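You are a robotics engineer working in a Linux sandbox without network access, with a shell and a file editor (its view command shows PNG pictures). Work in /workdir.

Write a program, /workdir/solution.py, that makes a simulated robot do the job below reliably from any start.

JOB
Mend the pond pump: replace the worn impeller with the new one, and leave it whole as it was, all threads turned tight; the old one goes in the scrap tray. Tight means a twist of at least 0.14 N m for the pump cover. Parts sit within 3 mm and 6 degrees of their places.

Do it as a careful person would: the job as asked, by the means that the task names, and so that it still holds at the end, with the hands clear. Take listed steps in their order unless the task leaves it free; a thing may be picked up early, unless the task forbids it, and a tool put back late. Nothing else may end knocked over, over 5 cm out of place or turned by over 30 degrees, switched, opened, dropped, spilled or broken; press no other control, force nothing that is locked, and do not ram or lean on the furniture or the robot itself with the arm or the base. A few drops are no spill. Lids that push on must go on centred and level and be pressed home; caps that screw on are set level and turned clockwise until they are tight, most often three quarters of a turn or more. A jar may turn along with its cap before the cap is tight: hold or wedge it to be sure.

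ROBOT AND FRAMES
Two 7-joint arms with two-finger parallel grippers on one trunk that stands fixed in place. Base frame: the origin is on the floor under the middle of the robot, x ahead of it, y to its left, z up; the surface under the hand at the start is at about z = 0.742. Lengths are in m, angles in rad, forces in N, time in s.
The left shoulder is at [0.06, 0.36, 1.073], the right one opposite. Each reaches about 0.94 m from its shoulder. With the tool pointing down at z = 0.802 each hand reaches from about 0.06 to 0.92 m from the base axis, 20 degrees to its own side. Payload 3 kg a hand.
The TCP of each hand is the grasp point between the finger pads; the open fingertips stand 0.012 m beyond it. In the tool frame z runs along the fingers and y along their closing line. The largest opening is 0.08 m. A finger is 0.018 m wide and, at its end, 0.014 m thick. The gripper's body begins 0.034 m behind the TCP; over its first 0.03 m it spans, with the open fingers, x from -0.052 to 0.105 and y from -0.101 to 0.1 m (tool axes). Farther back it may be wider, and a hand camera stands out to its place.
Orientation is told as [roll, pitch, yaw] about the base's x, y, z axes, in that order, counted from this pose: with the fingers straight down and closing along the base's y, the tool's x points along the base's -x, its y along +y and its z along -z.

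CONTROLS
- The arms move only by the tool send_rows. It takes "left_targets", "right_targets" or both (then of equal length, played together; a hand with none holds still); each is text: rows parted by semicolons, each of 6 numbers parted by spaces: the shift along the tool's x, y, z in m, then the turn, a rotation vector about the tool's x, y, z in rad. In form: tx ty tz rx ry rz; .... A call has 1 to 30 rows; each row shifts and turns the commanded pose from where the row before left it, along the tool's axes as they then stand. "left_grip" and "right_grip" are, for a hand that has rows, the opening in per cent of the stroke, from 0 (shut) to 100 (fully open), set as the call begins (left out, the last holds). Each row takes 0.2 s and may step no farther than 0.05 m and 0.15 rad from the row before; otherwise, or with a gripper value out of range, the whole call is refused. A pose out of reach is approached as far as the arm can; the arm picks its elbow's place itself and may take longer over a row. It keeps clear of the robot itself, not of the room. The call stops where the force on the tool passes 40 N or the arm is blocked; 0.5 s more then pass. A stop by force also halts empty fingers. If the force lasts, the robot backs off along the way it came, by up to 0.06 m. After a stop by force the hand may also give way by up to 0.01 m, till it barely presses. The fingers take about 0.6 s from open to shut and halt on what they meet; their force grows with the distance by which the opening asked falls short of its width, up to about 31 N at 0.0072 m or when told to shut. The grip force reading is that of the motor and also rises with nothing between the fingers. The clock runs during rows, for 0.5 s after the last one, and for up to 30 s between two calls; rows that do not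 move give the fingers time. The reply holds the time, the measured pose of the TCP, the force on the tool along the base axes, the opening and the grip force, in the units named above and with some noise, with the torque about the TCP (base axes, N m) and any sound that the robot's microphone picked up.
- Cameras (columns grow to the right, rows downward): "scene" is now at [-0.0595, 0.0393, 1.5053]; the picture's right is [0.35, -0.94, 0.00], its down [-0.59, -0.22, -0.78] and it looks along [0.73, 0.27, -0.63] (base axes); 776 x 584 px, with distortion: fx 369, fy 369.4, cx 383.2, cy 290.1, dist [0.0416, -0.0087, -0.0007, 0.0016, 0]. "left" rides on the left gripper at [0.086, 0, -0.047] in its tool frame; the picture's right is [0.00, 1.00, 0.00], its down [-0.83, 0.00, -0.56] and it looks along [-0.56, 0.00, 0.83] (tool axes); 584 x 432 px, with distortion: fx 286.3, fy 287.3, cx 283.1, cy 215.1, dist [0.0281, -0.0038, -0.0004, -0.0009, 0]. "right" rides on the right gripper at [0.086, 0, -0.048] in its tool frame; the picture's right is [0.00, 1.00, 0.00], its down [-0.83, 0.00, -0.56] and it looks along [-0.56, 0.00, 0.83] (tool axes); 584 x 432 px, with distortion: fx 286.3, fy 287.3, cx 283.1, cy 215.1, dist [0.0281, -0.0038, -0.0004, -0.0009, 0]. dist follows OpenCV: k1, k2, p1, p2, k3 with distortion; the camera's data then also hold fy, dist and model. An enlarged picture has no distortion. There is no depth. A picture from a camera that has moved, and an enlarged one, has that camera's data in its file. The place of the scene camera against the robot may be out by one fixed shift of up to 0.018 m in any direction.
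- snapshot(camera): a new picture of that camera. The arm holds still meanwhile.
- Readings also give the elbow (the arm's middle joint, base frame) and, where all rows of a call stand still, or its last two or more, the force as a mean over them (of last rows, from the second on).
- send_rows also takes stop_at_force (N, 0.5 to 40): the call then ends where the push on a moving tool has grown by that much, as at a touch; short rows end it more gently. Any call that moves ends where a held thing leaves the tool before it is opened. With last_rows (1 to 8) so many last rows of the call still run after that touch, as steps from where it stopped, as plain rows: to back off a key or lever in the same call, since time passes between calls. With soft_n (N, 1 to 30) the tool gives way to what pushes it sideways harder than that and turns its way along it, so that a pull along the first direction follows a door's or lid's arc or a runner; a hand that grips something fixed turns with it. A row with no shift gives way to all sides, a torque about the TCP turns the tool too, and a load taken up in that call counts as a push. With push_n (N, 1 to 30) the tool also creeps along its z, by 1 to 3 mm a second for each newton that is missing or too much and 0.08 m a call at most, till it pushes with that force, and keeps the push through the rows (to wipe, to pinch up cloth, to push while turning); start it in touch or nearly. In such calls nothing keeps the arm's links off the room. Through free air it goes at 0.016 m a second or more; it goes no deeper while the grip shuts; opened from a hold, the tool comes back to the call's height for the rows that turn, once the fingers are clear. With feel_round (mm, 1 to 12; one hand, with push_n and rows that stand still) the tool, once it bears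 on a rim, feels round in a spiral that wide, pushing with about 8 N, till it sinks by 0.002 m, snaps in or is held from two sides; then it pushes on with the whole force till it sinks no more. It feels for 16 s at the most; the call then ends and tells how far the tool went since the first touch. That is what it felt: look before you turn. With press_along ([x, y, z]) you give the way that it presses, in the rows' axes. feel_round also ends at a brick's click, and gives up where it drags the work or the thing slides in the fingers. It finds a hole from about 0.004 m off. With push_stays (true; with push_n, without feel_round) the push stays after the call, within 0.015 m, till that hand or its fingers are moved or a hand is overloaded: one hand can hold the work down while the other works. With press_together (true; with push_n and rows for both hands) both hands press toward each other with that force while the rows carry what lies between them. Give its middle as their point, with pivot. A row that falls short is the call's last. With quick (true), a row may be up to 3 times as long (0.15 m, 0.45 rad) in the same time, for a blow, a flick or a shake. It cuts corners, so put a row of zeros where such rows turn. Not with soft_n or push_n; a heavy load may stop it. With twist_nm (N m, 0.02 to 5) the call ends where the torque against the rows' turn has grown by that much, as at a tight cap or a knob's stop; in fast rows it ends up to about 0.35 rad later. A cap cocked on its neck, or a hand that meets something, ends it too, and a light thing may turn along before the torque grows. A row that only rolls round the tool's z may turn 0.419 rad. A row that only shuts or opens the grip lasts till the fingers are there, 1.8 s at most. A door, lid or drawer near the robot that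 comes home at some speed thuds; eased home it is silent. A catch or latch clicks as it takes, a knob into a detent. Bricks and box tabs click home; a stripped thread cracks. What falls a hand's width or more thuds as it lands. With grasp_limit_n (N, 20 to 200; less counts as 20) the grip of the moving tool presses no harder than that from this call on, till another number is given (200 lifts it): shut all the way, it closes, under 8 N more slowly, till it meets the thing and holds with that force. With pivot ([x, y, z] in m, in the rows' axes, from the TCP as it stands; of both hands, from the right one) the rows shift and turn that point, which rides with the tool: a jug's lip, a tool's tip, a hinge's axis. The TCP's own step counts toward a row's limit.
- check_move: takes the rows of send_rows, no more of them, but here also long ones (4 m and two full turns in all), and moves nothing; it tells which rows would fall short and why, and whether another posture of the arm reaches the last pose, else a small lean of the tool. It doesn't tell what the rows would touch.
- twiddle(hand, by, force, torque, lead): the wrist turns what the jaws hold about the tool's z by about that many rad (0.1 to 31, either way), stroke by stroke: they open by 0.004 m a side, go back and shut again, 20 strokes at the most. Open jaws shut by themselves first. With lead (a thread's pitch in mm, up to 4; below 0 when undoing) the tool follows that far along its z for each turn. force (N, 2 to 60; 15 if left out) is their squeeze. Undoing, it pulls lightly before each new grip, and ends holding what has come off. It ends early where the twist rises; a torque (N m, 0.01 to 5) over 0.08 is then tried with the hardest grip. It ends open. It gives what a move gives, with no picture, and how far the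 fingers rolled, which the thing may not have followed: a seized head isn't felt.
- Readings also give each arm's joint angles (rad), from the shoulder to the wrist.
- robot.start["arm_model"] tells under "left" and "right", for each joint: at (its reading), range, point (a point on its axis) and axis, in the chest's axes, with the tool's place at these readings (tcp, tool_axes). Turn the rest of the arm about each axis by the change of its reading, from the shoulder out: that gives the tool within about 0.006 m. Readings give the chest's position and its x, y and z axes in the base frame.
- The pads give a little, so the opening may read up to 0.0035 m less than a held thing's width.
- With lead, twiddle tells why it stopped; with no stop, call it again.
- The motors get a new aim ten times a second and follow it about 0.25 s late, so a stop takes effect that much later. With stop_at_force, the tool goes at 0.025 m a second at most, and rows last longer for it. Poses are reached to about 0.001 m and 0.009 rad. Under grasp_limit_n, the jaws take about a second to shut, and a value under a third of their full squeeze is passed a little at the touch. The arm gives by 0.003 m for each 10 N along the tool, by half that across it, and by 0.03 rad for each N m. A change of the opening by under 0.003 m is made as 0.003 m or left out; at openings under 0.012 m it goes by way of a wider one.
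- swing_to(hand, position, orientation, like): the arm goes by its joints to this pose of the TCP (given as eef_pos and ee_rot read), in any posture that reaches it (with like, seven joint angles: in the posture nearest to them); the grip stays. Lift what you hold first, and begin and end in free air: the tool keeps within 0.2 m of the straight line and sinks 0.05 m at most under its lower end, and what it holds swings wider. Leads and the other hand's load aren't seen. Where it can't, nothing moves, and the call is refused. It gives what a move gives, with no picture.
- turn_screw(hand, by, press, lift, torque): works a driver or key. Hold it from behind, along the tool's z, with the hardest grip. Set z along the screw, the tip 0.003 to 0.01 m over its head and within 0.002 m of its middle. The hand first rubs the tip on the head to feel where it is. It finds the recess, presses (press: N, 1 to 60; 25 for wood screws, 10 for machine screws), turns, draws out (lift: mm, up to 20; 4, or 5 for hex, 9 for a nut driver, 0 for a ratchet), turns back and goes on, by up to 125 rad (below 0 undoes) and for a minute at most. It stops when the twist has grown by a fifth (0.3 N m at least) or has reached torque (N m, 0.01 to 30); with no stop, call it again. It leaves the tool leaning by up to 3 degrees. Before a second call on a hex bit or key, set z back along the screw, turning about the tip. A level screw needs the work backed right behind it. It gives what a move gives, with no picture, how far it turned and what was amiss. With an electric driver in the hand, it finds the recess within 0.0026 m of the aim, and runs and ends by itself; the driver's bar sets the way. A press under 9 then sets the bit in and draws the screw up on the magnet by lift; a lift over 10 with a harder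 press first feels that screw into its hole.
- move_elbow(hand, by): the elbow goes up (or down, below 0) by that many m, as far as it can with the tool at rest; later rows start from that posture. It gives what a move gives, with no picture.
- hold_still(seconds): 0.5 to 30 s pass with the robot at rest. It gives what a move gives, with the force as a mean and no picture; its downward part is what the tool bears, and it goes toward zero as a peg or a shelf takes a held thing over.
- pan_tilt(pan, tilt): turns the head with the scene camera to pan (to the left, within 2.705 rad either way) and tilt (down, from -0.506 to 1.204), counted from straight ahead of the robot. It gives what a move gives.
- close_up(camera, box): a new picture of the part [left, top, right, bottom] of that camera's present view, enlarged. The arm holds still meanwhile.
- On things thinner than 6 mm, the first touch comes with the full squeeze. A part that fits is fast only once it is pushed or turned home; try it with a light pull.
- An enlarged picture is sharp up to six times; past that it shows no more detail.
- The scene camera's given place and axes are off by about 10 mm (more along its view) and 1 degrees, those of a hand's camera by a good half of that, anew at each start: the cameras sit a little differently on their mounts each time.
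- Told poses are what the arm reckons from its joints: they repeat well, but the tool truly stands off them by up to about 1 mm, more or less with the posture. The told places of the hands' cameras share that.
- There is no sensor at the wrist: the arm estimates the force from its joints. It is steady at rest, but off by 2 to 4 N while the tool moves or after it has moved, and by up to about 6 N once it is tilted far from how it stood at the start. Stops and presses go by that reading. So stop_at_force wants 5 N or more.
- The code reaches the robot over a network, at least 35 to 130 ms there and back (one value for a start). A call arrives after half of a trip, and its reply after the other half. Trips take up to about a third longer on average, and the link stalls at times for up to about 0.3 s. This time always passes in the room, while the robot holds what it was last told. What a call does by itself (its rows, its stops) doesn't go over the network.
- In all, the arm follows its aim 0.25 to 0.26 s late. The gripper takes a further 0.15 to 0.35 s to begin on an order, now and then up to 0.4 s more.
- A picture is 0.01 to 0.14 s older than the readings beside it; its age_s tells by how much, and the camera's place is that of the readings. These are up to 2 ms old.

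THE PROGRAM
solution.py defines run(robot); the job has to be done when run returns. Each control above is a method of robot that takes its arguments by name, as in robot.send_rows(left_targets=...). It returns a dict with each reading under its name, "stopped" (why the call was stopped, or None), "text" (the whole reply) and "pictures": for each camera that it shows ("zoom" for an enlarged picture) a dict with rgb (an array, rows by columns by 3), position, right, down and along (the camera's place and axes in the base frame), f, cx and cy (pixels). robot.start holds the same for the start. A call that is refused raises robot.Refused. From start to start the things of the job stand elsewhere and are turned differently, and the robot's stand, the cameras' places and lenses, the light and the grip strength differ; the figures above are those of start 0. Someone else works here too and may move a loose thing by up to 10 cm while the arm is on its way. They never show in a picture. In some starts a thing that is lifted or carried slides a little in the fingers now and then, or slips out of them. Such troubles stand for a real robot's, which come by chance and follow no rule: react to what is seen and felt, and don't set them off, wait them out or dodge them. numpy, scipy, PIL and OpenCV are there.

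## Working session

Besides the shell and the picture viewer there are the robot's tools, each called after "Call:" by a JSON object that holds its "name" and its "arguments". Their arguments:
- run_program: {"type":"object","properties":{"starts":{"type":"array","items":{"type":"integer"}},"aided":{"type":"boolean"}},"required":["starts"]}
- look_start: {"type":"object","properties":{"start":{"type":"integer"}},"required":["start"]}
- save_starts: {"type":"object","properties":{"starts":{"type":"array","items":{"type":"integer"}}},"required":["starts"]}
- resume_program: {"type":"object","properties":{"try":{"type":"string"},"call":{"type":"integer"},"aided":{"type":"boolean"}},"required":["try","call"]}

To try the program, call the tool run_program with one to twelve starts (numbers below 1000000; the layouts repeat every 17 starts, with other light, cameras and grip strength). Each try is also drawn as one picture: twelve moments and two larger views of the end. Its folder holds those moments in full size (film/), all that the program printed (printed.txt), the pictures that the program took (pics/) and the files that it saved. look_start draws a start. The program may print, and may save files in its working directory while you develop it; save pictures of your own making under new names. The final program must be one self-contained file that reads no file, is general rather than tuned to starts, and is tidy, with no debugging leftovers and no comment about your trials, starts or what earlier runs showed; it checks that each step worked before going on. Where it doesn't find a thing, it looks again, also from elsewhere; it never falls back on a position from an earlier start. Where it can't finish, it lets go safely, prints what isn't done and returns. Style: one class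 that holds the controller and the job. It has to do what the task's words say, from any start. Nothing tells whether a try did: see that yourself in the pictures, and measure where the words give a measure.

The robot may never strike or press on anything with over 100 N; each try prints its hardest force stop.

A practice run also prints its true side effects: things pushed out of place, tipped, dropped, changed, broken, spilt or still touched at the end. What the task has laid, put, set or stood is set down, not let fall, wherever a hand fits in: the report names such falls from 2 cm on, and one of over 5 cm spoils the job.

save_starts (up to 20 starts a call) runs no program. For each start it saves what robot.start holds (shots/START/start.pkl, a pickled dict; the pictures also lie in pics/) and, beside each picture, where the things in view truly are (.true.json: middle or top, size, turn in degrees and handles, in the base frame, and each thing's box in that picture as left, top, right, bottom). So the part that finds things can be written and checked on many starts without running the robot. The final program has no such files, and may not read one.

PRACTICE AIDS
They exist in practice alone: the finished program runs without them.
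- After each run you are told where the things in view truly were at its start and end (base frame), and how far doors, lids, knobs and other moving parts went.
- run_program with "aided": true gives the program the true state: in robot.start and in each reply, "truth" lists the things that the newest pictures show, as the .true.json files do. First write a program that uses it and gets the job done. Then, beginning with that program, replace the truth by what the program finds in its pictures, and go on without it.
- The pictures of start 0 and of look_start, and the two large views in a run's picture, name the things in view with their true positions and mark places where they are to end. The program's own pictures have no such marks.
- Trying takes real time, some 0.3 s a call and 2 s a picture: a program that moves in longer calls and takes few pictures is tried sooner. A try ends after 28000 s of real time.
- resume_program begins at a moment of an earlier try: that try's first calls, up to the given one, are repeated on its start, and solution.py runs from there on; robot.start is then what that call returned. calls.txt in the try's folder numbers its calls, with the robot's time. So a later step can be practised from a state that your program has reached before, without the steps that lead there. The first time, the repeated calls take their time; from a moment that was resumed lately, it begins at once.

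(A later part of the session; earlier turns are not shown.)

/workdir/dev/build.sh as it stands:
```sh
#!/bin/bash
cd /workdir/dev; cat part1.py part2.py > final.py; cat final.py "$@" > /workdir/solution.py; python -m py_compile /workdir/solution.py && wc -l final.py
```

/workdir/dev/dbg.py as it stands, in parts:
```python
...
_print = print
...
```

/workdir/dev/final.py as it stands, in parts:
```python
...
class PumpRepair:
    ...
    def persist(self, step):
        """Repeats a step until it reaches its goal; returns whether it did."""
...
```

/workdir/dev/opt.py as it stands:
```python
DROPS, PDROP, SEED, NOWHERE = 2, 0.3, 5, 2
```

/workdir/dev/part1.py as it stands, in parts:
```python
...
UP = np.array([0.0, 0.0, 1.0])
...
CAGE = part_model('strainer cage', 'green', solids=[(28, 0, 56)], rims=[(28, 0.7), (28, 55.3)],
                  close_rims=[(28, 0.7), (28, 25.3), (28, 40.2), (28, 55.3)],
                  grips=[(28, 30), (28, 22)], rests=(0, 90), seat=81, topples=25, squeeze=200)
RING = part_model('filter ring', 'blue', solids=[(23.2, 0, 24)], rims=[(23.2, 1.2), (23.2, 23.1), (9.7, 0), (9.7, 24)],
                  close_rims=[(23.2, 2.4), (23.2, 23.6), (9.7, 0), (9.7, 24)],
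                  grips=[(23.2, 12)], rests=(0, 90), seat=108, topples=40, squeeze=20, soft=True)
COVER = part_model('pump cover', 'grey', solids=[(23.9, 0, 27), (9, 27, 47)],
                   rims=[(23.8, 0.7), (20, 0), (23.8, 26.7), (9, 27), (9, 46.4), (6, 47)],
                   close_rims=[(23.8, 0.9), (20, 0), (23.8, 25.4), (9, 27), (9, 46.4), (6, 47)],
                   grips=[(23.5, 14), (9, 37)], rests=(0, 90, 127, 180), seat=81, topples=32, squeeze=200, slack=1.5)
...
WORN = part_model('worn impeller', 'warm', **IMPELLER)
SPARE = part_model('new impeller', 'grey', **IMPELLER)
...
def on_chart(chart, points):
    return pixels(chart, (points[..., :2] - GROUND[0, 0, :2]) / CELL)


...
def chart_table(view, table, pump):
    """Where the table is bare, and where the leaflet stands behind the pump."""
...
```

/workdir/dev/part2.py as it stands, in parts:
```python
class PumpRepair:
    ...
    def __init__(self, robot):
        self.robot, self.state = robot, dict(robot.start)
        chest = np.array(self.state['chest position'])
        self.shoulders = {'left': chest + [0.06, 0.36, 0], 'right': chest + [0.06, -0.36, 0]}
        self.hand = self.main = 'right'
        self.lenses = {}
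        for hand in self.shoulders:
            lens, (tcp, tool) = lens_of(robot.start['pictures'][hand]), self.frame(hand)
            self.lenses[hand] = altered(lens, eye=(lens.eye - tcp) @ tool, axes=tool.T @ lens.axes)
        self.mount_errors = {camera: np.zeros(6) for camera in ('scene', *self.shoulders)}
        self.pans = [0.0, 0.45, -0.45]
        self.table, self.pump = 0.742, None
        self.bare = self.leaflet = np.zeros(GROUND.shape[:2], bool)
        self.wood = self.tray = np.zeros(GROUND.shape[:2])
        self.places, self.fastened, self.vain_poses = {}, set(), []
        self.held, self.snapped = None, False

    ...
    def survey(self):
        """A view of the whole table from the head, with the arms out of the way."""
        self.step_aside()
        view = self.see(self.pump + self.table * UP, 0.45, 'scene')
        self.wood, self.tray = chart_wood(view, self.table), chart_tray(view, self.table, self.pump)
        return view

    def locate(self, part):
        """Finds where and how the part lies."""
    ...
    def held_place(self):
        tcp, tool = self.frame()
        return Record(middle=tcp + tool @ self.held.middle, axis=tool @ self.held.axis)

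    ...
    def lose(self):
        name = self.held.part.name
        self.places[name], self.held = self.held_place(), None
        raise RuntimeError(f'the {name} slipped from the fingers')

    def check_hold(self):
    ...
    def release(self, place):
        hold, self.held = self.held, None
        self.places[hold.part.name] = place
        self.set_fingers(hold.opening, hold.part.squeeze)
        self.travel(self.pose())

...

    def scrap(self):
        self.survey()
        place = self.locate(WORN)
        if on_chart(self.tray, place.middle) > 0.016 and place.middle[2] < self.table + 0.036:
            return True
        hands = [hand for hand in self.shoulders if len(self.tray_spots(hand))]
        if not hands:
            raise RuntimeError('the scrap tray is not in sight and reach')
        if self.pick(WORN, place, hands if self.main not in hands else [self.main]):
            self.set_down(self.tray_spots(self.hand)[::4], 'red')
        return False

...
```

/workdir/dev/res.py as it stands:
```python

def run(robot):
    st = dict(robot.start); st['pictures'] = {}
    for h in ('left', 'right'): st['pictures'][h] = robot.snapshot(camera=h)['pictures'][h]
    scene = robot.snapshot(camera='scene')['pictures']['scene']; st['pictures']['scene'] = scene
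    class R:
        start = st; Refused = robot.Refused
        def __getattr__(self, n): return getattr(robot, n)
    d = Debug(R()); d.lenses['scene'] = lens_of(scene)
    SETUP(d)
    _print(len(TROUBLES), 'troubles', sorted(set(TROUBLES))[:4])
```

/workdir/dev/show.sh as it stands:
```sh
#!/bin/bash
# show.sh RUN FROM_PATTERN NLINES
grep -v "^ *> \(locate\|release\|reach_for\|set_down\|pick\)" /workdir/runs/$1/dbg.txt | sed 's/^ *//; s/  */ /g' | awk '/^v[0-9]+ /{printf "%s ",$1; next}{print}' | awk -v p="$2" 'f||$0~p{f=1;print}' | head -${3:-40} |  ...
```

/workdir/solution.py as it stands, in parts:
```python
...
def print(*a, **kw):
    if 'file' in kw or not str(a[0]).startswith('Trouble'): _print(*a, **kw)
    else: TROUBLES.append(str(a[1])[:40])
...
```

```bash
cd /workdir/dev; sed -i 's/Pool(4)/Pool(2)/; s/\[:120\]/[:70]/; s/\[:400\]/[:300]/' t_wide.py; time (OMP_NUM_THREADS=1 OPENBLAS_NUM_THREADS=1 timeout 2400 python t_wide.py)
```

```text
True filter ring 8 old 8 0.2s new 8 0.2s max 0.2s
True new impeller 28 old 28 6.9s new 28 9.1s max 10.8s
True pump cover 13 old 13 4.8s new 13 6.2s max 7.1s
True strainer cage 10 old 10 0.3s new 10 0.3s max 0.3s
True worn impeller 11 old 10 2.3s new 10 2.4s max 3.7s
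False filter ring 20 old 20 0.2s new 20 0.2s max 0.3s
False new impeller 30 old 25 2.3s new 25 3.0s max 4.1s
False pump cover 9 old 9 2.0s new 9 2.5s max 3.4s
False strainer cage 43 old 43 0.2s new 43 0.2s max 0.3s
False worn impeller 28 old 27 1.3s new 27 1.3s max 1.7s
real	8m17.341s
user	16m19.224s
sys	0m1.452s
```

```bash
cd /workdir/dev; rm final_old.py; echo "DROPS, PDROP, SEED, NOWHERE = 2, 0.3, 7, 2" > opt.py; ./build.sh dbg.py opt.py
```

```text
1282 final.py
```

Call:
{"name": "run_program", "arguments": {"starts": [88,75,76,78,79,80,81,82,83,84], "aided": true}}

```text
start 88: the program ran to its end; ended at 836 s after 387 calls; force stops 0; side effects: none; picture: runs/037_start88/film.png
truly, at the start (base frame, m): new impeller middle [0.608, -0.239, 0.755], turned 137.0 degrees; filter ring middle [0.77, 0.0, 0.862], turned -90.0 degrees; pump cover middle [0.77, 0.0, 0.847], turned -90.0 degrees; strainer cage middle [0.77, 0.0, 0.851], turned -90.0 degrees; scrap tray top [0.676, 0.297, 0.746], turned -57.0 degrees; spares holder middle [0.673, -0.153, 0.76], turned -126.0 degrees; scrap tray middle [0.676, 0.297, 0.757], turned -57.0 degrees
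truly, at the end (base frame, m): filter ring middle [0.77, 0.0, 0.862], turned -64.0 degrees; pump cover middle [0.77, 0.0, 0.847], turned -106.0 degrees; strainer cage middle [0.77, 0.0, 0.851], turned -89.0 degrees; worn impeller middle [0.684, 0.285, 0.773], turned -90.0 degrees; scrap tray top [0.676, 0.297, 0.746], turned -57.0 degrees
The pump is mended.
2 troubles ['the filter ring slipped from the fingers', 'the pump cover slipped from the fingers']

start 75: the program ran to its end; ended at 922 s after 421 calls; force stops 0; side effects: none; picture: runs/037_start75/film.png
truly, at the start (base frame, m): new impeller middle [0.606, -0.186, 0.769], turned 93.0 degrees; filter ring middle [0.67, -0.05, 0.862], turned -90.0 degrees; pump cover middle [0.67, -0.05, 0.847], turned -90.0 degrees; strainer cage middle [0.67, -0.05, 0.851], turned -90.0 degrees; scrap tray top [0.738, 0.141, 0.746], turned -71.0 degrees; spares holder middle [0.555, -0.188, 0.76], turned -92.0 degrees; scrap tray middle [0.738, 0.141, 0.757], turned -71.0 degrees
truly, at the end (base frame, m): filter ring middle [0.67, -0.05, 0.862], turned -90.0 degrees; pump cover middle [0.67, -0.05, 0.847], turned 123.0 degrees; strainer cage middle [0.67, -0.05, 0.851], turned -90.0 degrees; worn impeller middle [0.738, 0.132, 0.773], turned -90.0 degrees; scrap tray top [0.738, 0.141, 0.746], turned -71.0 degrees; spares holder middle [0.548, -0.189, 0.76], turned -95.0 degrees
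The pump is mended.
4 troubles ['the hand met something on its way', 'the new impeller slipped from the finger', 'the pump cover slipped from the fingers']

start 76: the program ran to its end; ended at 894 s after 401 calls; force stops 0; side effects: none; picture: runs/037_start76/film.png
truly, at the start (base frame, m): new impeller middle [0.686, -0.249, 0.769], turned 119.0 degrees; filter ring middle [0.77, -0.05, 0.862], turned -90.0 degrees; pump cover middle [0.77, -0.05, 0.847], turned -90.0 degrees; strainer cage middle [0.77, -0.05, 0.851], turned -90.0 degrees; scrap tray top [0.785, 0.123, 0.746], turned -110.0 degrees; spares holder middle [0.74, -0.266, 0.76], turned -70.0 degrees; scrap tray middle [0.785, 0.123, 0.757], turned -110.0 degrees
truly, at the end (base frame, m): filter ring middle [0.769, -0.049, 0.862], turned -90.0 degrees; pump cover middle [0.77, -0.05, 0.847], turned 88.0 degrees; strainer cage middle [0.77, -0.05, 0.851], turned -90.0 degrees; worn impeller middle [0.788, 0.12, 0.773], turned -178.0 degrees; scrap tray top [0.785, 0.123, 0.746], turned -110.0 degrees
The pump is mended.
2 troubles ['the worn impeller slipped from the finge']

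start 78: the program ran to its end; ended at 937 s after 450 calls; force stops 0; side effects: none; picture: runs/037_start78/film.png
truly, at the start (base frame, m): new impeller middle [0.58, -0.33, 0.769], turned 155.0 degrees; filter ring middle [0.67, -0.1, 0.862], turned -90.0 degrees; pump cover middle [0.67, -0.1, 0.847], turned -90.0 degrees; strainer cage middle [0.67, -0.1, 0.851], turned -90.0 degrees; scrap tray top [0.64, 0.161, 0.746], turned -91.0 degrees; scrap tray middle [0.64, 0.161, 0.757], turned -91.0 degrees; spares holder middle [0.771, -0.324, 0.76], turned -93.0 degrees
truly, at the end (base frame, m): filter ring middle [0.67, -0.1, 0.862], turned -145.0 degrees; pump cover middle [0.67, -0.1, 0.847], turned 100.0 degrees; strainer cage middle [0.67, -0.1, 0.851], turned -121.0 degrees; worn impeller middle [0.646, 0.152, 0.773], turned -89.0 degrees; scrap tray top [0.64, 0.161, 0.746], turned -91.0 degrees
The pump is mended.
5 troubles ['the filter ring slipped from the fingers', 'the new impeller is no longer where it w', 'the new impeller slipped from the finger', 'the strainer cage slipped from the finge']

start 79: the program ran to its end; ended at 703 s after 330 calls; force stops 1, the hardest at 40 N; side effects: pp worn was dropped, not set down; picture: runs/037_start79/film.png
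truly, at the start (base frame, m): new impeller middle [0.685, -0.117, 0.769], turned -46.0 degrees; filter ring middle [0.62, 0.0, 0.862], turned -90.0 degrees; pump cover middle [0.62, 0.0, 0.847], turned -90.0 degrees; strainer cage middle [0.62, 0.0, 0.851], turned -90.0 degrees; scrap tray top [0.685, 0.16, 0.746], turned -86.0 degrees; scrap tray middle [0.685, 0.16, 0.757], turned -86.0 degrees; spares holder middle [0.538, -0.123, 0.76], turned -79.0 degrees
truly, at the end (base frame, m): filter ring middle [0.619, 0.0, 0.862], turned -106.0 degrees; pump cover middle [0.62, 0.0, 0.847], turned -90.0 degrees; strainer cage middle [0.62, 0.0, 0.851], turned -88.0 degrees; worn impeller middle [0.662, 0.197, 0.759], turned 5.0 degrees; scrap tray top [0.685, 0.16, 0.746], turned -86.0 degrees
The pump is mended.
3 troubles ['stopped in row 13 (left hand): the force', 'the filter ring slipped from the fingers', 'the worn impeller slipped from the finge']

start 80: the program ran to its end; ended at 673 s after 310 calls; force stops 0; side effects: none; picture: runs/037_start80/film.png
truly, at the start (base frame, m): new impeller middle [0.758, -0.1, 0.769], turned -11.0 degrees; filter ring middle [0.72, 0.0, 0.862], turned -90.0 degrees; pump cover middle [0.72, 0.0, 0.847], turned -90.0 degrees; strainer cage middle [0.72, 0.0, 0.851], turned -90.0 degrees; scrap tray top [0.621, 0.192, 0.746], turned -53.0 degrees; spares holder middle [0.572, -0.072, 0.76], turned -118.0 degrees; scrap tray middle [0.621, 0.192, 0.757], turned -53.0 degrees
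truly, at the end (base frame, m): new impeller middle [0.72, 0.0, 0.818], turned 19.0 degrees; filter ring middle [0.72, 0.0, 0.862], turned -89.0 degrees; pump cover middle [0.72, 0.0, 0.847], turned 89.0 degrees; strainer cage middle [0.72, 0.0, 0.851], turned -80.0 degrees; worn impeller middle [0.616, 0.192, 0.773], turned -90.0 degrees; scrap tray top [0.621, 0.192, 0.746], turned -53.0 degrees
The pump is mended.
1 troubles ['the strainer cage slipped from the finge']

start 81: the program ran to its end; ended at 788 s after 368 calls; force stops 0; side effects: none; picture: runs/037_start81/film.png
truly, at the start (base frame, m): new impeller middle [0.617, -0.279, 0.769], turned -108.0 degrees; filter ring middle [0.72, -0.05, 0.862], turned -90.0 degrees; pump cover middle [0.72, -0.05, 0.847], turned -90.0 degrees; strainer cage middle [0.72, -0.05, 0.851], turned -90.0 degrees; scrap tray top [0.592, 0.197, 0.746], turned -89.0 degrees; scrap tray middle [0.592, 0.197, 0.757], turned -89.0 degrees
truly, at the end (base frame, m): filter ring middle [0.72, -0.051, 0.862], turned 14.0 degrees; pump cover middle [0.72, -0.05, 0.847], turned 104.0 degrees; strainer cage middle [0.72, -0.05, 0.851], turned -89.0 degrees; worn impeller middle [0.592, 0.201, 0.773], turned -105.0 degrees; scrap tray top [0.591, 0.198, 0.746], turned -89.0 degrees
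The pump is mended.
3 troubles ['the filter ring slipped from the fingers', 'the strainer cage is no longer where it ', 'the worn impeller slipped from the finge']

start 82: the program ran to its end; ended at 934 s after 421 calls; force stops 0; side effects: none; picture: runs/037_start82/film.png
truly, at the start (base frame, m): new impeller middle [0.593, -0.24, 0.769], turned 1.0 degrees; filter ring middle [0.72, -0.1, 0.862], turned -90.0 degrees; pump cover middle [0.72, -0.1, 0.847], turned -90.0 degrees; strainer cage middle [0.72, -0.1, 0.851], turned -90.0 degrees; scrap tray top [0.747, 0.122, 0.746], turned -60.0 degrees; scrap tray middle [0.747, 0.122, 0.757], turned -60.0 degrees; spares holder middle [0.705, -0.266, 0.76], turned -105.0 degrees
truly, at the end (base frame, m): filter ring middle [0.72, -0.1, 0.862], turned 10.0 degrees; pump cover middle [0.72, -0.1, 0.847], turned 89.0 degrees; strainer cage middle [0.72, -0.1, 0.851], turned 23.0 degrees; worn impeller middle [0.747, 0.12, 0.773], turned -84.0 degrees; scrap tray top [0.747, 0.122, 0.746], turned -60.0 degrees
The pump is mended.
3 troubles ['the new impeller slipped from the finger', 'the strainer cage slipped from the finge']

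start 83: the program ran to its end; ended at 717 s after 320 calls; force stops 0; side effects: none; picture: runs/037_start83/film.png
truly, at the start (base frame, m): new impeller middle [0.748, 0.041, 0.769], turned -78.0 degrees; filter ring middle [0.72, -0.05, 0.862], turned -90.0 degrees; pump cover middle [0.72, -0.05, 0.847], turned -90.0 degrees; strainer cage middle [0.72, -0.05, 0.851], turned -90.0 degrees; scrap tray top [0.653, 0.231, 0.746], turned -104.0 degrees; spares holder middle [0.73, -0.217, 0.76], turned -56.0 degrees; scrap tray middle [0.653, 0.231, 0.757], turned -104.0 degrees
truly, at the end (base frame, m): new impeller middle [0.72, -0.05, 0.818], turned -108.0 degrees; filter ring middle [0.72, -0.05, 0.862], turned -91.0 degrees; pump cover middle [0.72, -0.05, 0.847], turned 96.0 degrees; strainer cage middle [0.72, -0.05, 0.851], turned -89.0 degrees; worn impeller middle [0.674, 0.237, 0.759], turned 13.0 degrees; scrap tray top [0.653, 0.231, 0.746], turned -104.0 degrees
The pump is mended.
2 troubles ['the worn impeller slipped from the finge']

start 84: the program ran to its end; ended at 686 s after 305 calls; force stops 0; side effects: none; picture: runs/037_start84/film.png
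truly, at the start (base frame, m): new impeller middle [0.625, -0.23, 0.769], turned -34.0 degrees; filter ring middle [0.57, -0.1, 0.862], turned -90.0 degrees; pump cover middle [0.57, -0.1, 0.847], turned -90.0 degrees; strainer cage middle [0.57, -0.1, 0.851], turned -90.0 degrees; scrap tray top [0.614, 0.178, 0.746], turned -62.0 degrees; spares holder middle [0.491, -0.263, 0.76], turned -95.0 degrees; scrap tray middle [0.614, 0.178, 0.757], turned -62.0 degrees
truly, at the end (base frame, m): new impeller middle [0.57, -0.1, 0.818], turned -49.0 degrees; filter ring middle [0.569, -0.1, 0.862], turned 75.0 degrees; pump cover middle [0.57, -0.1, 0.847], turned 112.0 degrees; strainer cage middle [0.57, -0.1, 0.851], turned -92.0 degrees; worn impeller middle [0.621, 0.176, 0.773], turned -90.0 degrees; scrap tray top [0.614, 0.178, 0.746], turned -62.0 degrees; spares holder middle [0.491, -0.263, 0.76], turned -95.0 degrees
The pump is mended.
3 troubles ['the filter ring slipped from the fingers', 'the pump cover is no longer where it was', 'the pump cover slipped from the fingers']
```

```bash
cd /workdir/dev; ./show.sh 037_start79 "> scrap" 16 200; echo ...; grep -B8 -A2 "passed its limit" ../runs/037_start79/dbg.txt | sed 's/^ *//; s/  */ /g' | cut -c1-220 | head -12; echo; ./show.sh 037_start83 "> scrap" 24 200 | grep -v "choose_grasp\|close_on"
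```

```text
> scrap #129 t304 
v030 v031 < inspect worn impeller ([ 0.6204 -0.0016 0.8176] tilt 0.0 hd 0 sc 0.00) -> ([ 0.6212 -0.0015 0.8172] tilt 1.2 hd 173 sc 0.84) TRUE err [ 1.2 -1.5 -0.8] tilt 0
< choose_grasp left grasp([ 0.6204 -0.0016 0.8417 0. 0. ] w31 m[ 0. 0. 24.5] a[ 0. 0. -1.]) clash -6.6
< close_on 0.0303 19.3
v032 < check_hold m [-1.3 -0. 25.1] a [ 0.006 -0. -1. ] sc 0.66 gap 0.0303 TRUE err [ 1.3 -0.5 -0.1] tilt 0
< choose_setting left [0.684 0.16 0.7461] [0.6829 0.16 0.7977 0. 0.0087]
### DROP worn impeller [0.6347 0.0341 0.9028 0. 0. ]
!! set_down #147: RuntimeError('the worn impeller slipped from the fingers') left [ 0.6686 0.123 0.8453 -0.003 0.007 ] gap 0.0799 q [0.391, 0.613, -0.021, 1.799, 0.023, 0.737, 0.353]
> get_clear #147 t338 
> scrap #151 t345 
v033 v034 v035 < inspect worn impeller ([0.6697 0.123 0.8202] tilt 0.1 hd -0 sc 0.00) -> None TRUE [0.662, 0.197, 0.759] tilt 81
v036 v037 v038 < inspect worn impeller ([ 0.529 -0.0688 0.7861] tilt 2.7 hd -98 sc 0.71) -> None TRUE [0.662, 0.197, 0.759] tilt 81
v039 < inspect worn impeller ([0.6629 0.1951 0.7565] tilt 81.5 hd -85 sc 0.65) -> ([0.6617 0.1954 0.7574] tilt 80.4 hd -86 sc 0.64) TRUE err [-0.3 -1.6 -1.6] tilt 81
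> put_on #167 t383 new impeller
v040 < inspect new impeller ([ 0.6856 -0.1186 0.7686] tilt 0.3 hd 129 sc 0.90) -> ([ 0.6853 -0.1185 0.7688] tilt 0.3 hd 145 sc 0.92) TRUE err [ 0.3 -1.5 -0.2] tilt 0
< choose_grasp left grasp([ 0.6843 -0.119 0.7932 0.5236 -0.2094] w31 m[ 4. -0.1 24.1] a[-0.21 0.01 -0.98]) clash -3.4
...
> reach_for #195 t431 grasp([0.5047 0.1791 0.7603 0. 0. ] w47 m[-0. 0. -4.5] a[-0. 0. -1.]) ([0.5047 0.1791 0.7648] tilt 0.2 hd 33 sc 0.88)
v046 #198 left
< close_on 0.0473 32.4
v047 #205 left
< check_hold m [-0.2 -0. -5.4] a [-0.035 0. -0.999] sc 0.75 gap 0.0473 TRUE err [ 0. -0.5 0.6] tilt 1
> insert #205 t448 
v048 #207 left
< check_hold m [ 0. -0. -5.6] a [ 0.03 -0. -1. ] sc 0.78 gap 0.0473 TRUE err [-0.6 -0.3 0.4] tilt 0
#209 t457 send_rows {'stop_at_force': 12} [ 0.62 -0.0008 0.8451 0.007 -0.002 ] F [-1.2, -1.2, -2.2] gap 0.0469 stopped in row 13 (left hand): the force on the tool passed its limit at 40 N (the readings are from after th
!! insert #209: RuntimeError('stopped in row 13 (left hand): the force on the tool passed its limit at 40 N (the readings are from after the stop); the commanded pose is now the measured one') left [ 0.62 -0.0008 0.8451 
> get_clear #209 t457 
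v049 #213 left

> scrap #132 t304 
v029 v030 < inspect worn impeller ([ 0.7201 -0.0491 0.8183] tilt 0.0 hd 0 sc 0.00) -> ([ 0.7201 -0.0492 0.8188] tilt 0.6 hd 135 sc 0.82) TRUE err [0.1 0.8 0.8] tilt 0
v031 < check_hold m [ 0.1 0. 25.1] a [ 0.011 -0. -1. ] sc 0.63 gap 0.0302 TRUE err [-0. 0.3 1. ] tilt 0
< choose_setting right [ 0.432 -0.012 0.7428] [ 0.4324 -0.012 0.7944 0. 0.0087]
### DROP worn impeller [ 0.7212 -0.0488 0.9021 -0.005 0.003 ]
#147 t338 send_rows {'right_grip': 100} [ 0.6246 -0.0363 0.8601 -0.006 0.002 ] F [-0.7, 2.1, 0.4] gap 0.08 heard: thud ['heard: thud']
!! set_down #147: RuntimeError('the worn impeller slipped from the fingers') right [ 0.6246 -0.0363 0.8601 -0.006 0.002 ] gap 0.08 q [0.618, 0.581, -0.105, 1.815, 0.079, 0.756, 0.478]
> get_clear #147 t338 
> scrap #150 t343 
v032 v033 v034 < inspect worn impeller ([ 0.6244 -0.0364 0.835 ] tilt 0.6 hd 151 sc 0.00) -> ([ 0.6184 -0.0573 0.7563] tilt 81.0 hd 168 sc 0.69) TRUE err [0.4 0.7 1.3] tilt 81
v036 < check_hold m [-19.8 0. 3.7] a [0.996 0. 0.092] sc 0.66 gap 0.0299 TRUE err [0.4 0.8 0.6] tilt 81
< choose_setting left [0.744 0.42 0.7428] [ 0.7411 0.438 0.7649 -1.4122 0.2531]
### DROP worn impeller [ 0.6884 0.2495 0.8105 -0.953 0.259 ]
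!! set_down #174: RuntimeError('the worn impeller slipped from the fingers') left [ 0.7138 0.3427 0.8113 -1.1818 0.25 ] gap 0.08 q [-0.03, 0.733, 0.115, 1.669, -0.389, 0.897, -0.855]
> get_clear #174 t399 
> scrap #178 t406 
v037 v038 v039 < inspect worn impeller ([0.7207 0.3258 0.8028] tilt 81.0 hd 112 sc 0.00) -> None TRUE [0.674, 0.237, 0.759] tilt 81
v040 v041 < inspect worn impeller ([0.6735 0.2373 0.7583] tilt 79.2 hd 104 sc 0.73) -> ([0.6775 0.2379 0.7521] tilt 82.9 hd 103 sc 0.64) TRUE err [ 3.5 0.9 -6.9] tilt 81
> put_on #190 t430 new impeller
v042 < inspect new impeller ([0.748 0.0424 0.7697] tilt 0.4 hd 174 sc 0.69) -> ([0.7476 0.0426 0.7692] tilt 0.5 hd 161 sc 0.94) TRUE err [-0.4 1.6 0.2] tilt 0
```

```bash
cd /workdir/dev; grep -B9 -A12 "met something" ../runs/037_start75/dbg.txt | grep -v "^ *> \(locate\|release\|reach_for\|set_down\|pick\)" | sed 's/^ *//; s/  */ /g' | cut -c1-220 | head -40
```

```text
< inspect new impeller ([ 0.6703 -0.051 0.8179] tilt 0.0 hd 0 sc 0.00) -> None TRUE [0.606, -0.217, 0.755] tilt 81
v047 #220 right
v048 #222 right
< inspect new impeller ([ 0.6067 -0.2185 0.7562] tilt 80.7 hd -77 sc 0.67) -> ([ 0.6067 -0.2184 0.7557] tilt 80.2 hd -78 sc 0.78) TRUE err [ 0.7 -1.4 0.7] tilt 81
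< choose_grasp right grasp([ 0.6109 -0.2382 0.7639 1.7813 -0.2094] w31 m[-18.1 -0. 12.2] a[ 0.93 0. -0.37]) clash 28.1
v049 #226 right
#227 t508 send_rows {'stop_at_force': 10} [ 0.6106 -0.2372 0.768 1.782 -0.215 ] F [0.2, 0.5, 3.5] gap 0.0531 stopped in row 27 (right hand): TOUCH's line, as f 
!! reach_for #227: RuntimeError('the hand met something on its way') right [ 0.6106 -0.2372 0.768 1.782 -0.215 ] gap 0.0531 q [-0.579, 0.785, 0.707, 2.098, -0.567, 0.517, -1.292]
> get_clear #227 t508 
> put_on #231 t515 new impeller
v050 #233 right
< inspect new impeller ([ 0.6067 -0.2184 0.7557] tilt 80.2 hd -78 sc 0.78) -> ([ 0.6067 -0.2181 0.7558] tilt 80.4 hd -78 sc 0.78) TRUE err [ 0.7 -1.1 0.8] tilt 81
< choose_grasp right grasp([ 0.6061 -0.2151 0.7619 1.7798 -0.4363] w19 m[5.4 0. 4.3] a[ 0.82 -0. -0.57]) clash 31.1
v051 #237 right
#238 t533 send_rows {'stop_at_force': 10} [ 0.6071 -0.2145 0.7689 1.7848 -0.438 ] F [-0.2, 0.1, 2.7] gap 0.041 stopped in row 28 (right hand): TOUCH's line, as f 
!! reach_for #238: RuntimeError('the hand met something on its way') right [ 0.6071 -0.2145 0.7689 1.7848 -0.438 ] gap 0.041 q [-0.756, 0.955, 0.878, 2.079, -0.524, 0.546, -1.401]
> get_clear #238 t533 
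> put_on #242 t540 new impeller
#245 t552 swing_to {'hand': 'right', 'position': [0.42, -0.41388499999999995, 1.1200999999999999], 'orientation': [0, 0, 0], 'like': [0, 0, 0, 2.1, 0, 1.0, 0]} [ 0.4204 -0.4133 1.1203 0.002 0.002 ] F [0.2, 1.5, 0.8] gap 
v052 #248 right
< inspect new impeller ([ 0.6067 -0.2181 0.7558] tilt 80.4 hd -78 sc 0.78) -> ([ 0.6065 -0.218 0.7555] tilt 80.7 hd -78 sc 0.78) TRUE err [ 0.5 -1. 0.5] tilt 81
< choose_grasp right grasp([ 0.6104 -0.2172 0.7624 0.2086 0.5236] w53 m[-0. -0. 8.] a[ 0.08 -0.99 -0.14]) clash 4.0
v053 #252 right
< close_on 0.0543 19.7
< check_hold m [-0. -0. 8.] a [ 0.081 -0.987 -0.141] sc 0.81 gap 0.0543 TRUE err [ 0.6 -0. -0.1] tilt 80
```

```bash
cd /workdir/dev; python - <<'E'
s=open('part2.py').read()
def rep(old,new):
    global s
    assert s.count(old)==1,(old,s.count(old)); s=s.replace(old,new)
rep("self.places, self.fastened, self.vain_poses = {}, set(), []","self.places, self.fastened, self.fallen, self.vain_poses = {}, set(), set(), []")
rep('''        self.places[name], self.held = self.held_place(), None
''','''        self.places[name], self.held = self.held_place(), None
        self.fallen.add(name)
''')
rep('''    def scrap(self):
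        self.survey()
        place = self.locate(WORN)
        if on_chart(self.tray, place.middle) > 0.016 and place.middle[2] < self.table + 0.036:
            return True
''','''    def scrap(self):
        """The worn impeller is to be in the tray. If it has fallen in, one try is made to set it down properly."""
        self.survey()
        place = self.locate(WORN)
        in_tray = on_chart(self.tray, place.middle) > 0.016 and place.middle[2] < self.table + 0.036
        if in_tray and WORN.name not in self.fallen:
            return True
        self.fallen.discard(WORN.name)
''')
open('part2.py','w').write(s)
E
grep "calibrate\|touch_pump" /workdir/runs/037_start79/dbg.txt; grep "< inspect" /workdir/runs/037_start79/dbg.txt | head -8 | sed 's/.*inspect//; s/(.*->//' | cut -c1-110
```

```text
  < touch_pump [0.6238 0.0025 0.    ] table 0.7421
  < calibrate right [ 0.6191 -0.0003  0.8511] [-0.0045 -0.0036  0.0033 -0.0102 -0.0063 -0.0004]
  < calibrate left [ 0.6204 -0.0016  0.8511] [ 0.0011 -0.0046  0.0012  0.009   0.0015  0.0003]
 new impeller  ([ 0.6856 -0.1186  0.7686] tilt 0.3 hd 129 sc 0.90) TRUE err [ 0.6 -1.6 -0.4] tilt 0
 strainer cage  ([ 0.6206 -0.0014  0.8508] tilt 0.1 hd 32 sc 0.89) TRUE err [ 0.6 -1.4 -0.2] tilt 0
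 strainer cage  ([0.4319 0.0348 0.7694] tilt 0.2 hd 82 sc 0.93) TRUE err [ 0.9 -1.2 -0.6] tilt 0
 filter ring  ([ 0.6205 -0.0017  0.8614] tilt 0.6 hd -175 sc 0.95) TRUE err [ 0.5 -1.7 -0.6] tilt 0
 filter ring  ([0.498  0.0466 0.7571] tilt 4.3 hd -63 sc 0.80) TRUE err [-0.   0.6  3.1] tilt 180
 pump cover  ([ 0.6208 -0.0015  0.8459] tilt 0.1 hd 89 sc 0.88) TRUE err [ 0.8 -1.5 -1.1] tilt 0
 pump cover  ([0.5046 0.1795 0.7648] tilt 0.2 hd 51 sc 0.89) TRUE err [ 0.6 -1.5 -0.2] tilt 0
 worn impeller  ([ 0.6212 -0.0015  0.8172] tilt 1.2 hd 173 sc 0.84) TRUE err [ 1.2 -1.5 -0.8] tilt 0
```

```bash
cd /workdir/dev; cat > opt.py <<'E'
def SETUP(d):
    d.table, d.pump, d.main, d.hand = 0.7421, np.array([0.6204, -0.0016, 0]), 'left', 'left'
    d.mount_errors['right'] = np.array([-0.0045, -0.0036, 0.0033, -0.0102, -0.0063, -0.0004])
    d.mount_errors['left'] = np.array([0.0011, -0.0046, 0.0012, 0.009, 0.0015, 0.0003])
    for p, m in ((CAGE, [0.4319, 0.0348, 0.7694]), (RING, [0.498, 0.0466, 0.754]), (COVER, [0.5046, 0.1795, 0.7648]), (SPARE, [0.6856, -0.1186, 0.7686]), (WORN, [0.6697, 0.123, 0.8202])):
        d.places[p.name] = Record(middle=np.array(m), axis=UP)
    d.fallen.add(WORN.name)
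    d.bare, d.leaflet = chart_table(d.survey(), d.table, d.pump)
    _print(d.persist(d.scrap), d.persist(d.leave))
E
./build.sh dbg.py res.py opt.py
```

```text
1286 final.py
```

Call:
{"name": "resume_program", "arguments": {"try": "037_start79", "call": 151, "aided": true}}

```text
start 79: the program ran to its end; ended at 411 s after 33 calls; force stops 0; side effects: pp worn was dropped, not set down; picture: runs/038_start79/film.png
truly, at the start (base frame, m): new impeller middle [0.685, -0.117, 0.769], turned -46.0 degrees; filter ring middle [0.62, 0.0, 0.862], turned -90.0 degrees; pump cover middle [0.62, 0.0, 0.847], turned -90.0 degrees; strainer cage middle [0.62, 0.0, 0.851], turned -90.0 degrees; scrap tray top [0.685, 0.16, 0.746], turned -86.0 degrees; scrap tray middle [0.685, 0.16, 0.757], turned -86.0 degrees; spares holder middle [0.538, -0.123, 0.76], turned -79.0 degrees
truly, at the end (base frame, m): new impeller middle [0.685, -0.117, 0.769], turned -46.0 degrees; filter ring middle [0.498, 0.046, 0.754], turned -106.0 degrees; pump cover middle [0.504, 0.181, 0.765], turned 89.0 degrees; strainer cage middle [0.431, 0.036, 0.77], turned -90.0 degrees; worn impeller middle [0.659, 0.198, 0.759], turned 4.0 degrees; scrap tray top [0.677, 0.16, 0.746], turned -85.0 degrees
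True True
1 troubles ['the hand met something on its way']
```

```bash
cd /workdir/dev; ./show.sh 038_start79 "" 30 200
```

```text
v000 > scrap #3 t352 
v001 v002 v003 < inspect worn impeller ([0.6697 0.123 0.8202] tilt 0.0 hd 0 sc 0.00) -> None TRUE [0.662, 0.197, 0.759] tilt 81
v004 v005 < inspect worn impeller ([0.6623 0.1953 0.7567] tilt 82.3 hd -86 sc 0.69) -> ([0.6619 0.1952 0.7567] tilt 80.4 hd -87 sc 0.65) TRUE err [-0.1 -1.8 -2.3] tilt 81
< choose_grasp left grasp([ 0.6616 0.2003 0.7605 -1.5112 0.2618] w19 m[-5.9 -0. 2.3] a[-0.91 -0. -0.42]) clash 5.3
v006 #18 t386 send_rows {'stop_at_force': 10} [ 0.6634 0.2009 0.7857 -1.5125 0.265 ] F [-0.3, -0.8, 0.7] gap 0.0411 stopped in row 21 (left hand): TOUCH's line, as fa 
!! reach_for #18: RuntimeError('the hand met something on its way') left [ 0.6634 0.2009 0.7857 -1.5125 0.265 ] gap 0.0411 q [0.14, 0.712, 0.176, 1.801, -0.52, 0.799, -0.836]
> get_clear #18 t386 
> scrap #22 t393 
v007 v008 < inspect worn impeller ([0.6619 0.1952 0.7567] tilt 80.4 hd -87 sc 0.65) -> ([0.6602 0.1957 0.7584] tilt 79.2 hd -83 sc 0.70) TRUE err [ 1.2 -2.3 -0.6] tilt 81
> leave #28 t405 
```

```bash
cd /workdir/dev; python - <<'E'
s=open('part2.py').read()
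def rep(old,new):
    global s
    assert s.count(old)==1,(old,s.count(old)); s=s.replace(old,new)
rep("self.places, self.fastened, self.fallen, self.vain_poses = {}, set(), set(), []","self.places, self.fastened, self.vain_poses = {}, set(), []")
rep("self.held, self.snapped = None, False","self.held, self.snapped, self.retakes = None, False, 0")
rep('''        self.places[name], self.held = self.held_place(), None
        self.fallen.add(name)
''','''        self.places[name], self.held, self.retakes = self.held_place(), None, 3
''')
rep("hold, self.held = self.held, None\n","hold, self.held, self.retakes = self.held, None, 0\n")
rep('''If it has fallen in, one try is made to set it down properly."""''','''If it has fallen in, a few tries are made to set it down anew."""''')
rep('''        if in_tray and WORN.name not in self.fallen:
            return True
        self.fallen.discard(WORN.name)
''','''        if in_tray and self.retakes <= 0:
            return True
        self.retakes -= 1
''')
open('part2.py','w').write(s)
E
sed -i 's/d.fallen.add(WORN.name)/d.retakes = 3/' opt.py; ./build.sh dbg.py res.py opt.py
```

```text
1285 final.py
```

Call:
{"name": "resume_program", "arguments": {"try": "037_start79", "call": 151, "aided": true}}

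```text
start 79: the program ran to its end; ended at 476 s after 64 calls; force stops 0; side effects: pp worn was dropped, not set down; picture: runs/039_start79/film.png
truly, at the start (base frame, m): new impeller middle [0.685, -0.117, 0.769], turned -46.0 degrees; filter ring middle [0.62, 0.0, 0.862], turned -90.0 degrees; pump cover middle [0.62, 0.0, 0.847], turned -90.0 degrees; strainer cage middle [0.62, 0.0, 0.851], turned -90.0 degrees; scrap tray top [0.685, 0.16, 0.746], turned -86.0 degrees; scrap tray middle [0.685, 0.16, 0.757], turned -86.0 degrees; spares holder middle [0.538, -0.123, 0.76], turned -79.0 degrees
truly, at the end (base frame, m): new impeller middle [0.685, -0.117, 0.769], turned -46.0 degrees; filter ring middle [0.498, 0.046, 0.754], turned -106.0 degrees; pump cover middle [0.504, 0.181, 0.765], turned 89.0 degrees; strainer cage middle [0.431, 0.036, 0.77], turned -90.0 degrees; worn impeller middle [0.655, 0.198, 0.759], turned 3.0 degrees; scrap tray top [0.667, 0.159, 0.746], turned -86.0 degrees
True True
3 troubles ['the hand met something on its way']
```

```bash
cd /workdir/dev; ./show.sh 039_start79 "" 40 200 | grep "choose\|!!\|inspect\|hold"
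```

```text
v001 v002 v003 < inspect worn impeller ([0.6697 0.123 0.8202] tilt 0.0 hd 0 sc 0.00) -> None TRUE [0.662, 0.197, 0.759] tilt 81
v004 v005 < inspect worn impeller ([0.6621 0.1951 0.7575] tilt 81.6 hd -86 sc 0.67) -> ([0.6618 0.1953 0.7574] tilt 80.2 hd -86 sc 0.63) TRUE err [-0.2 -1.7 -1.6] tilt 81
< choose_grasp left grasp([ 0.6614 0.2004 0.7611 -1.5013 0.2618] w19 m[-5.9 0. 2.3] a[-0.91 0. -0.42]) clash 4.7
!! reach_for #18: RuntimeError('the hand met something on its way') left [ 0.6617 0.2009 0.786 -1.501 0.262 ] gap 0.0411 q [0.141, 0.707, 0.173, 1.812, -0.513, 0.794, -0.829]
v007 v008 < inspect worn impeller ([0.6618 0.1953 0.7574] tilt 80.2 hd -86 sc 0.63) -> ([0.6619 0.1952 0.7568] tilt 80.0 hd -85 sc 0.68) TRUE err [-0.1 -1.8 -2.2] tilt 81
< choose_grasp left grasp([ 0.6635 0.175 0.7651 1.6494 -0.2094] w31 m[-18.1 0. 12.3] a[ 0.93 -0. -0.37]) clash 21.6
!! reach_for #33: RuntimeError('the hand met something on its way') left [ 0.6644 0.1766 0.7851 1.651 -0.208 ] gap 0.053 q [0.744, 0.777, -0.443, 1.796, 0.185, 0.731, 1.906]
v010 v011 < inspect worn impeller ([0.6619 0.1952 0.7568] tilt 80.0 hd -85 sc 0.68) -> ([0.6596 0.1955 0.7585] tilt 79.0 hd -83 sc 0.70) TRUE err [ 1.6 -2.5 -0.5] tilt 81
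< choose_grasp left grasp([ 0.6619 0.1765 0.7672 -1.4509 0. ] w31 m[19.1 -0. 8.7] a[-0.98 -0. -0.19]) clash 17.9
!! reach_for #48: RuntimeError('the hand met something on its way') left [ 0.6619 0.1782 0.7841 -1.452 0.002 ] gap 0.0527 q [-0.072, 0.724, 0.374, 1.871, -0.424, 0.628, -0.89]
v013 v014 v015 < inspect worn impeller ([0.6596 0.1955 0.7585] tilt 79.0 hd -83 sc 0.70) -> ([0.6557 0.1959 0.7602] tilt 80.2 hd -80 sc 0.67) TRUE err [ 0.7 -2.1 1.2] tilt 81
```

```bash
cd /workdir/dev; python - <<'E'
s=open('part2.py').read()
def rep(old,new):
    global s
    assert s.count(old)==1,(old,s.count(old)); s=s.replace(old,new)
rep("self.held, self.snapped, self.retakes = None, False, 0","self.held, self.snapped, self.fell = None, False, False")
rep("self.places[name], self.held, self.retakes = self.held_place(), None, 3","self.places[name], self.held, self.fell = self.held_place(), None, True")
rep("hold, self.held, self.retakes = self.held, None, 0\n","hold, self.held = self.held, None\n")
rep("a few tries are made to set it down anew","one try is made to set it down properly")
rep('''        if in_tray and self.retakes <= 0:
            return True
        self.retakes -= 1
''','''        if in_tray and not self.fell:
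            return True
        self.fell = False
''')
open('part2.py','w').write(s)
E
./build.sh; cd /workdir; python - <<'E'
import ast,re,collections
src=open('solution.py').read(); t=ast.parse(src)
defs=[n.name for n in ast.walk(t) if isinstance(n,(ast.FunctionDef,ast.ClassDef))]
consts=[x.id for n in t.body if isinstance(n,ast.Assign) for x in n.targets if isinstance(x,ast.Name)]
imps=[a.asname or a.name for n in t.body if isinstance(n,(ast.Import,ast.ImportFrom)) for a in n.names]
for n in defs+consts+imps:
    if len(re.findall(r'\b%s\b'%n,src))<2: print('unused',n)
for f in ast.walk(t):
    if isinstance(f,ast.FunctionDef):
        st={n.id for n in ast.walk(f) if isinstance(n,ast.Name) and isinstance(n.ctx,ast.Store)}|{a.arg for a in f.args.args}
        ld={n.id for n in ast.walk(f) if isinstance(n,ast.Name) and isinstance(n.ctx,ast.Load)}
        if st-ld-{'_'}: print(f.name,st-ld)
print(max(map(len,src.split('\n'))), 'open(' in src, [l for l in src.split('\n') if '#' in l])
E
sed -n '/def scrap/,/def put_on/p' solution.py; cp solution.py dev/final_v040.py
```

```text
1285 final.py
unused run
unused __init__
120 False ['# Geometry', '# Pictures', '# Charts of the table, with one value for each cell of GROUND', '    # Moving', '    # What stands on the table', '    # Seeing', '    # Holding', "    # The pump's joints", '    # The steps', '    # The job']
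    def scrap(self):
        """The worn impeller is to be in the tray. If it has fallen in, one try is made to set it down properly."""
        self.survey()
        place = self.locate(WORN)
        in_tray = on_chart(self.tray, place.middle) > 0.016 and place.middle[2] < self.table + 0.036
        if in_tray and not self.fell:
            return True
        self.fell = False
        hands = [hand for hand in self.shoulders if len(self.tray_spots(hand))]
        if not hands:
            raise RuntimeError('the scrap tray is not in sight and reach')
        if self.pick(WORN, place, hands if self.main not in hands else [self.main]):
            self.set_down(self.tray_spots(self.hand)[::4], 'red')
        return False

    def put_on(self, part):
```

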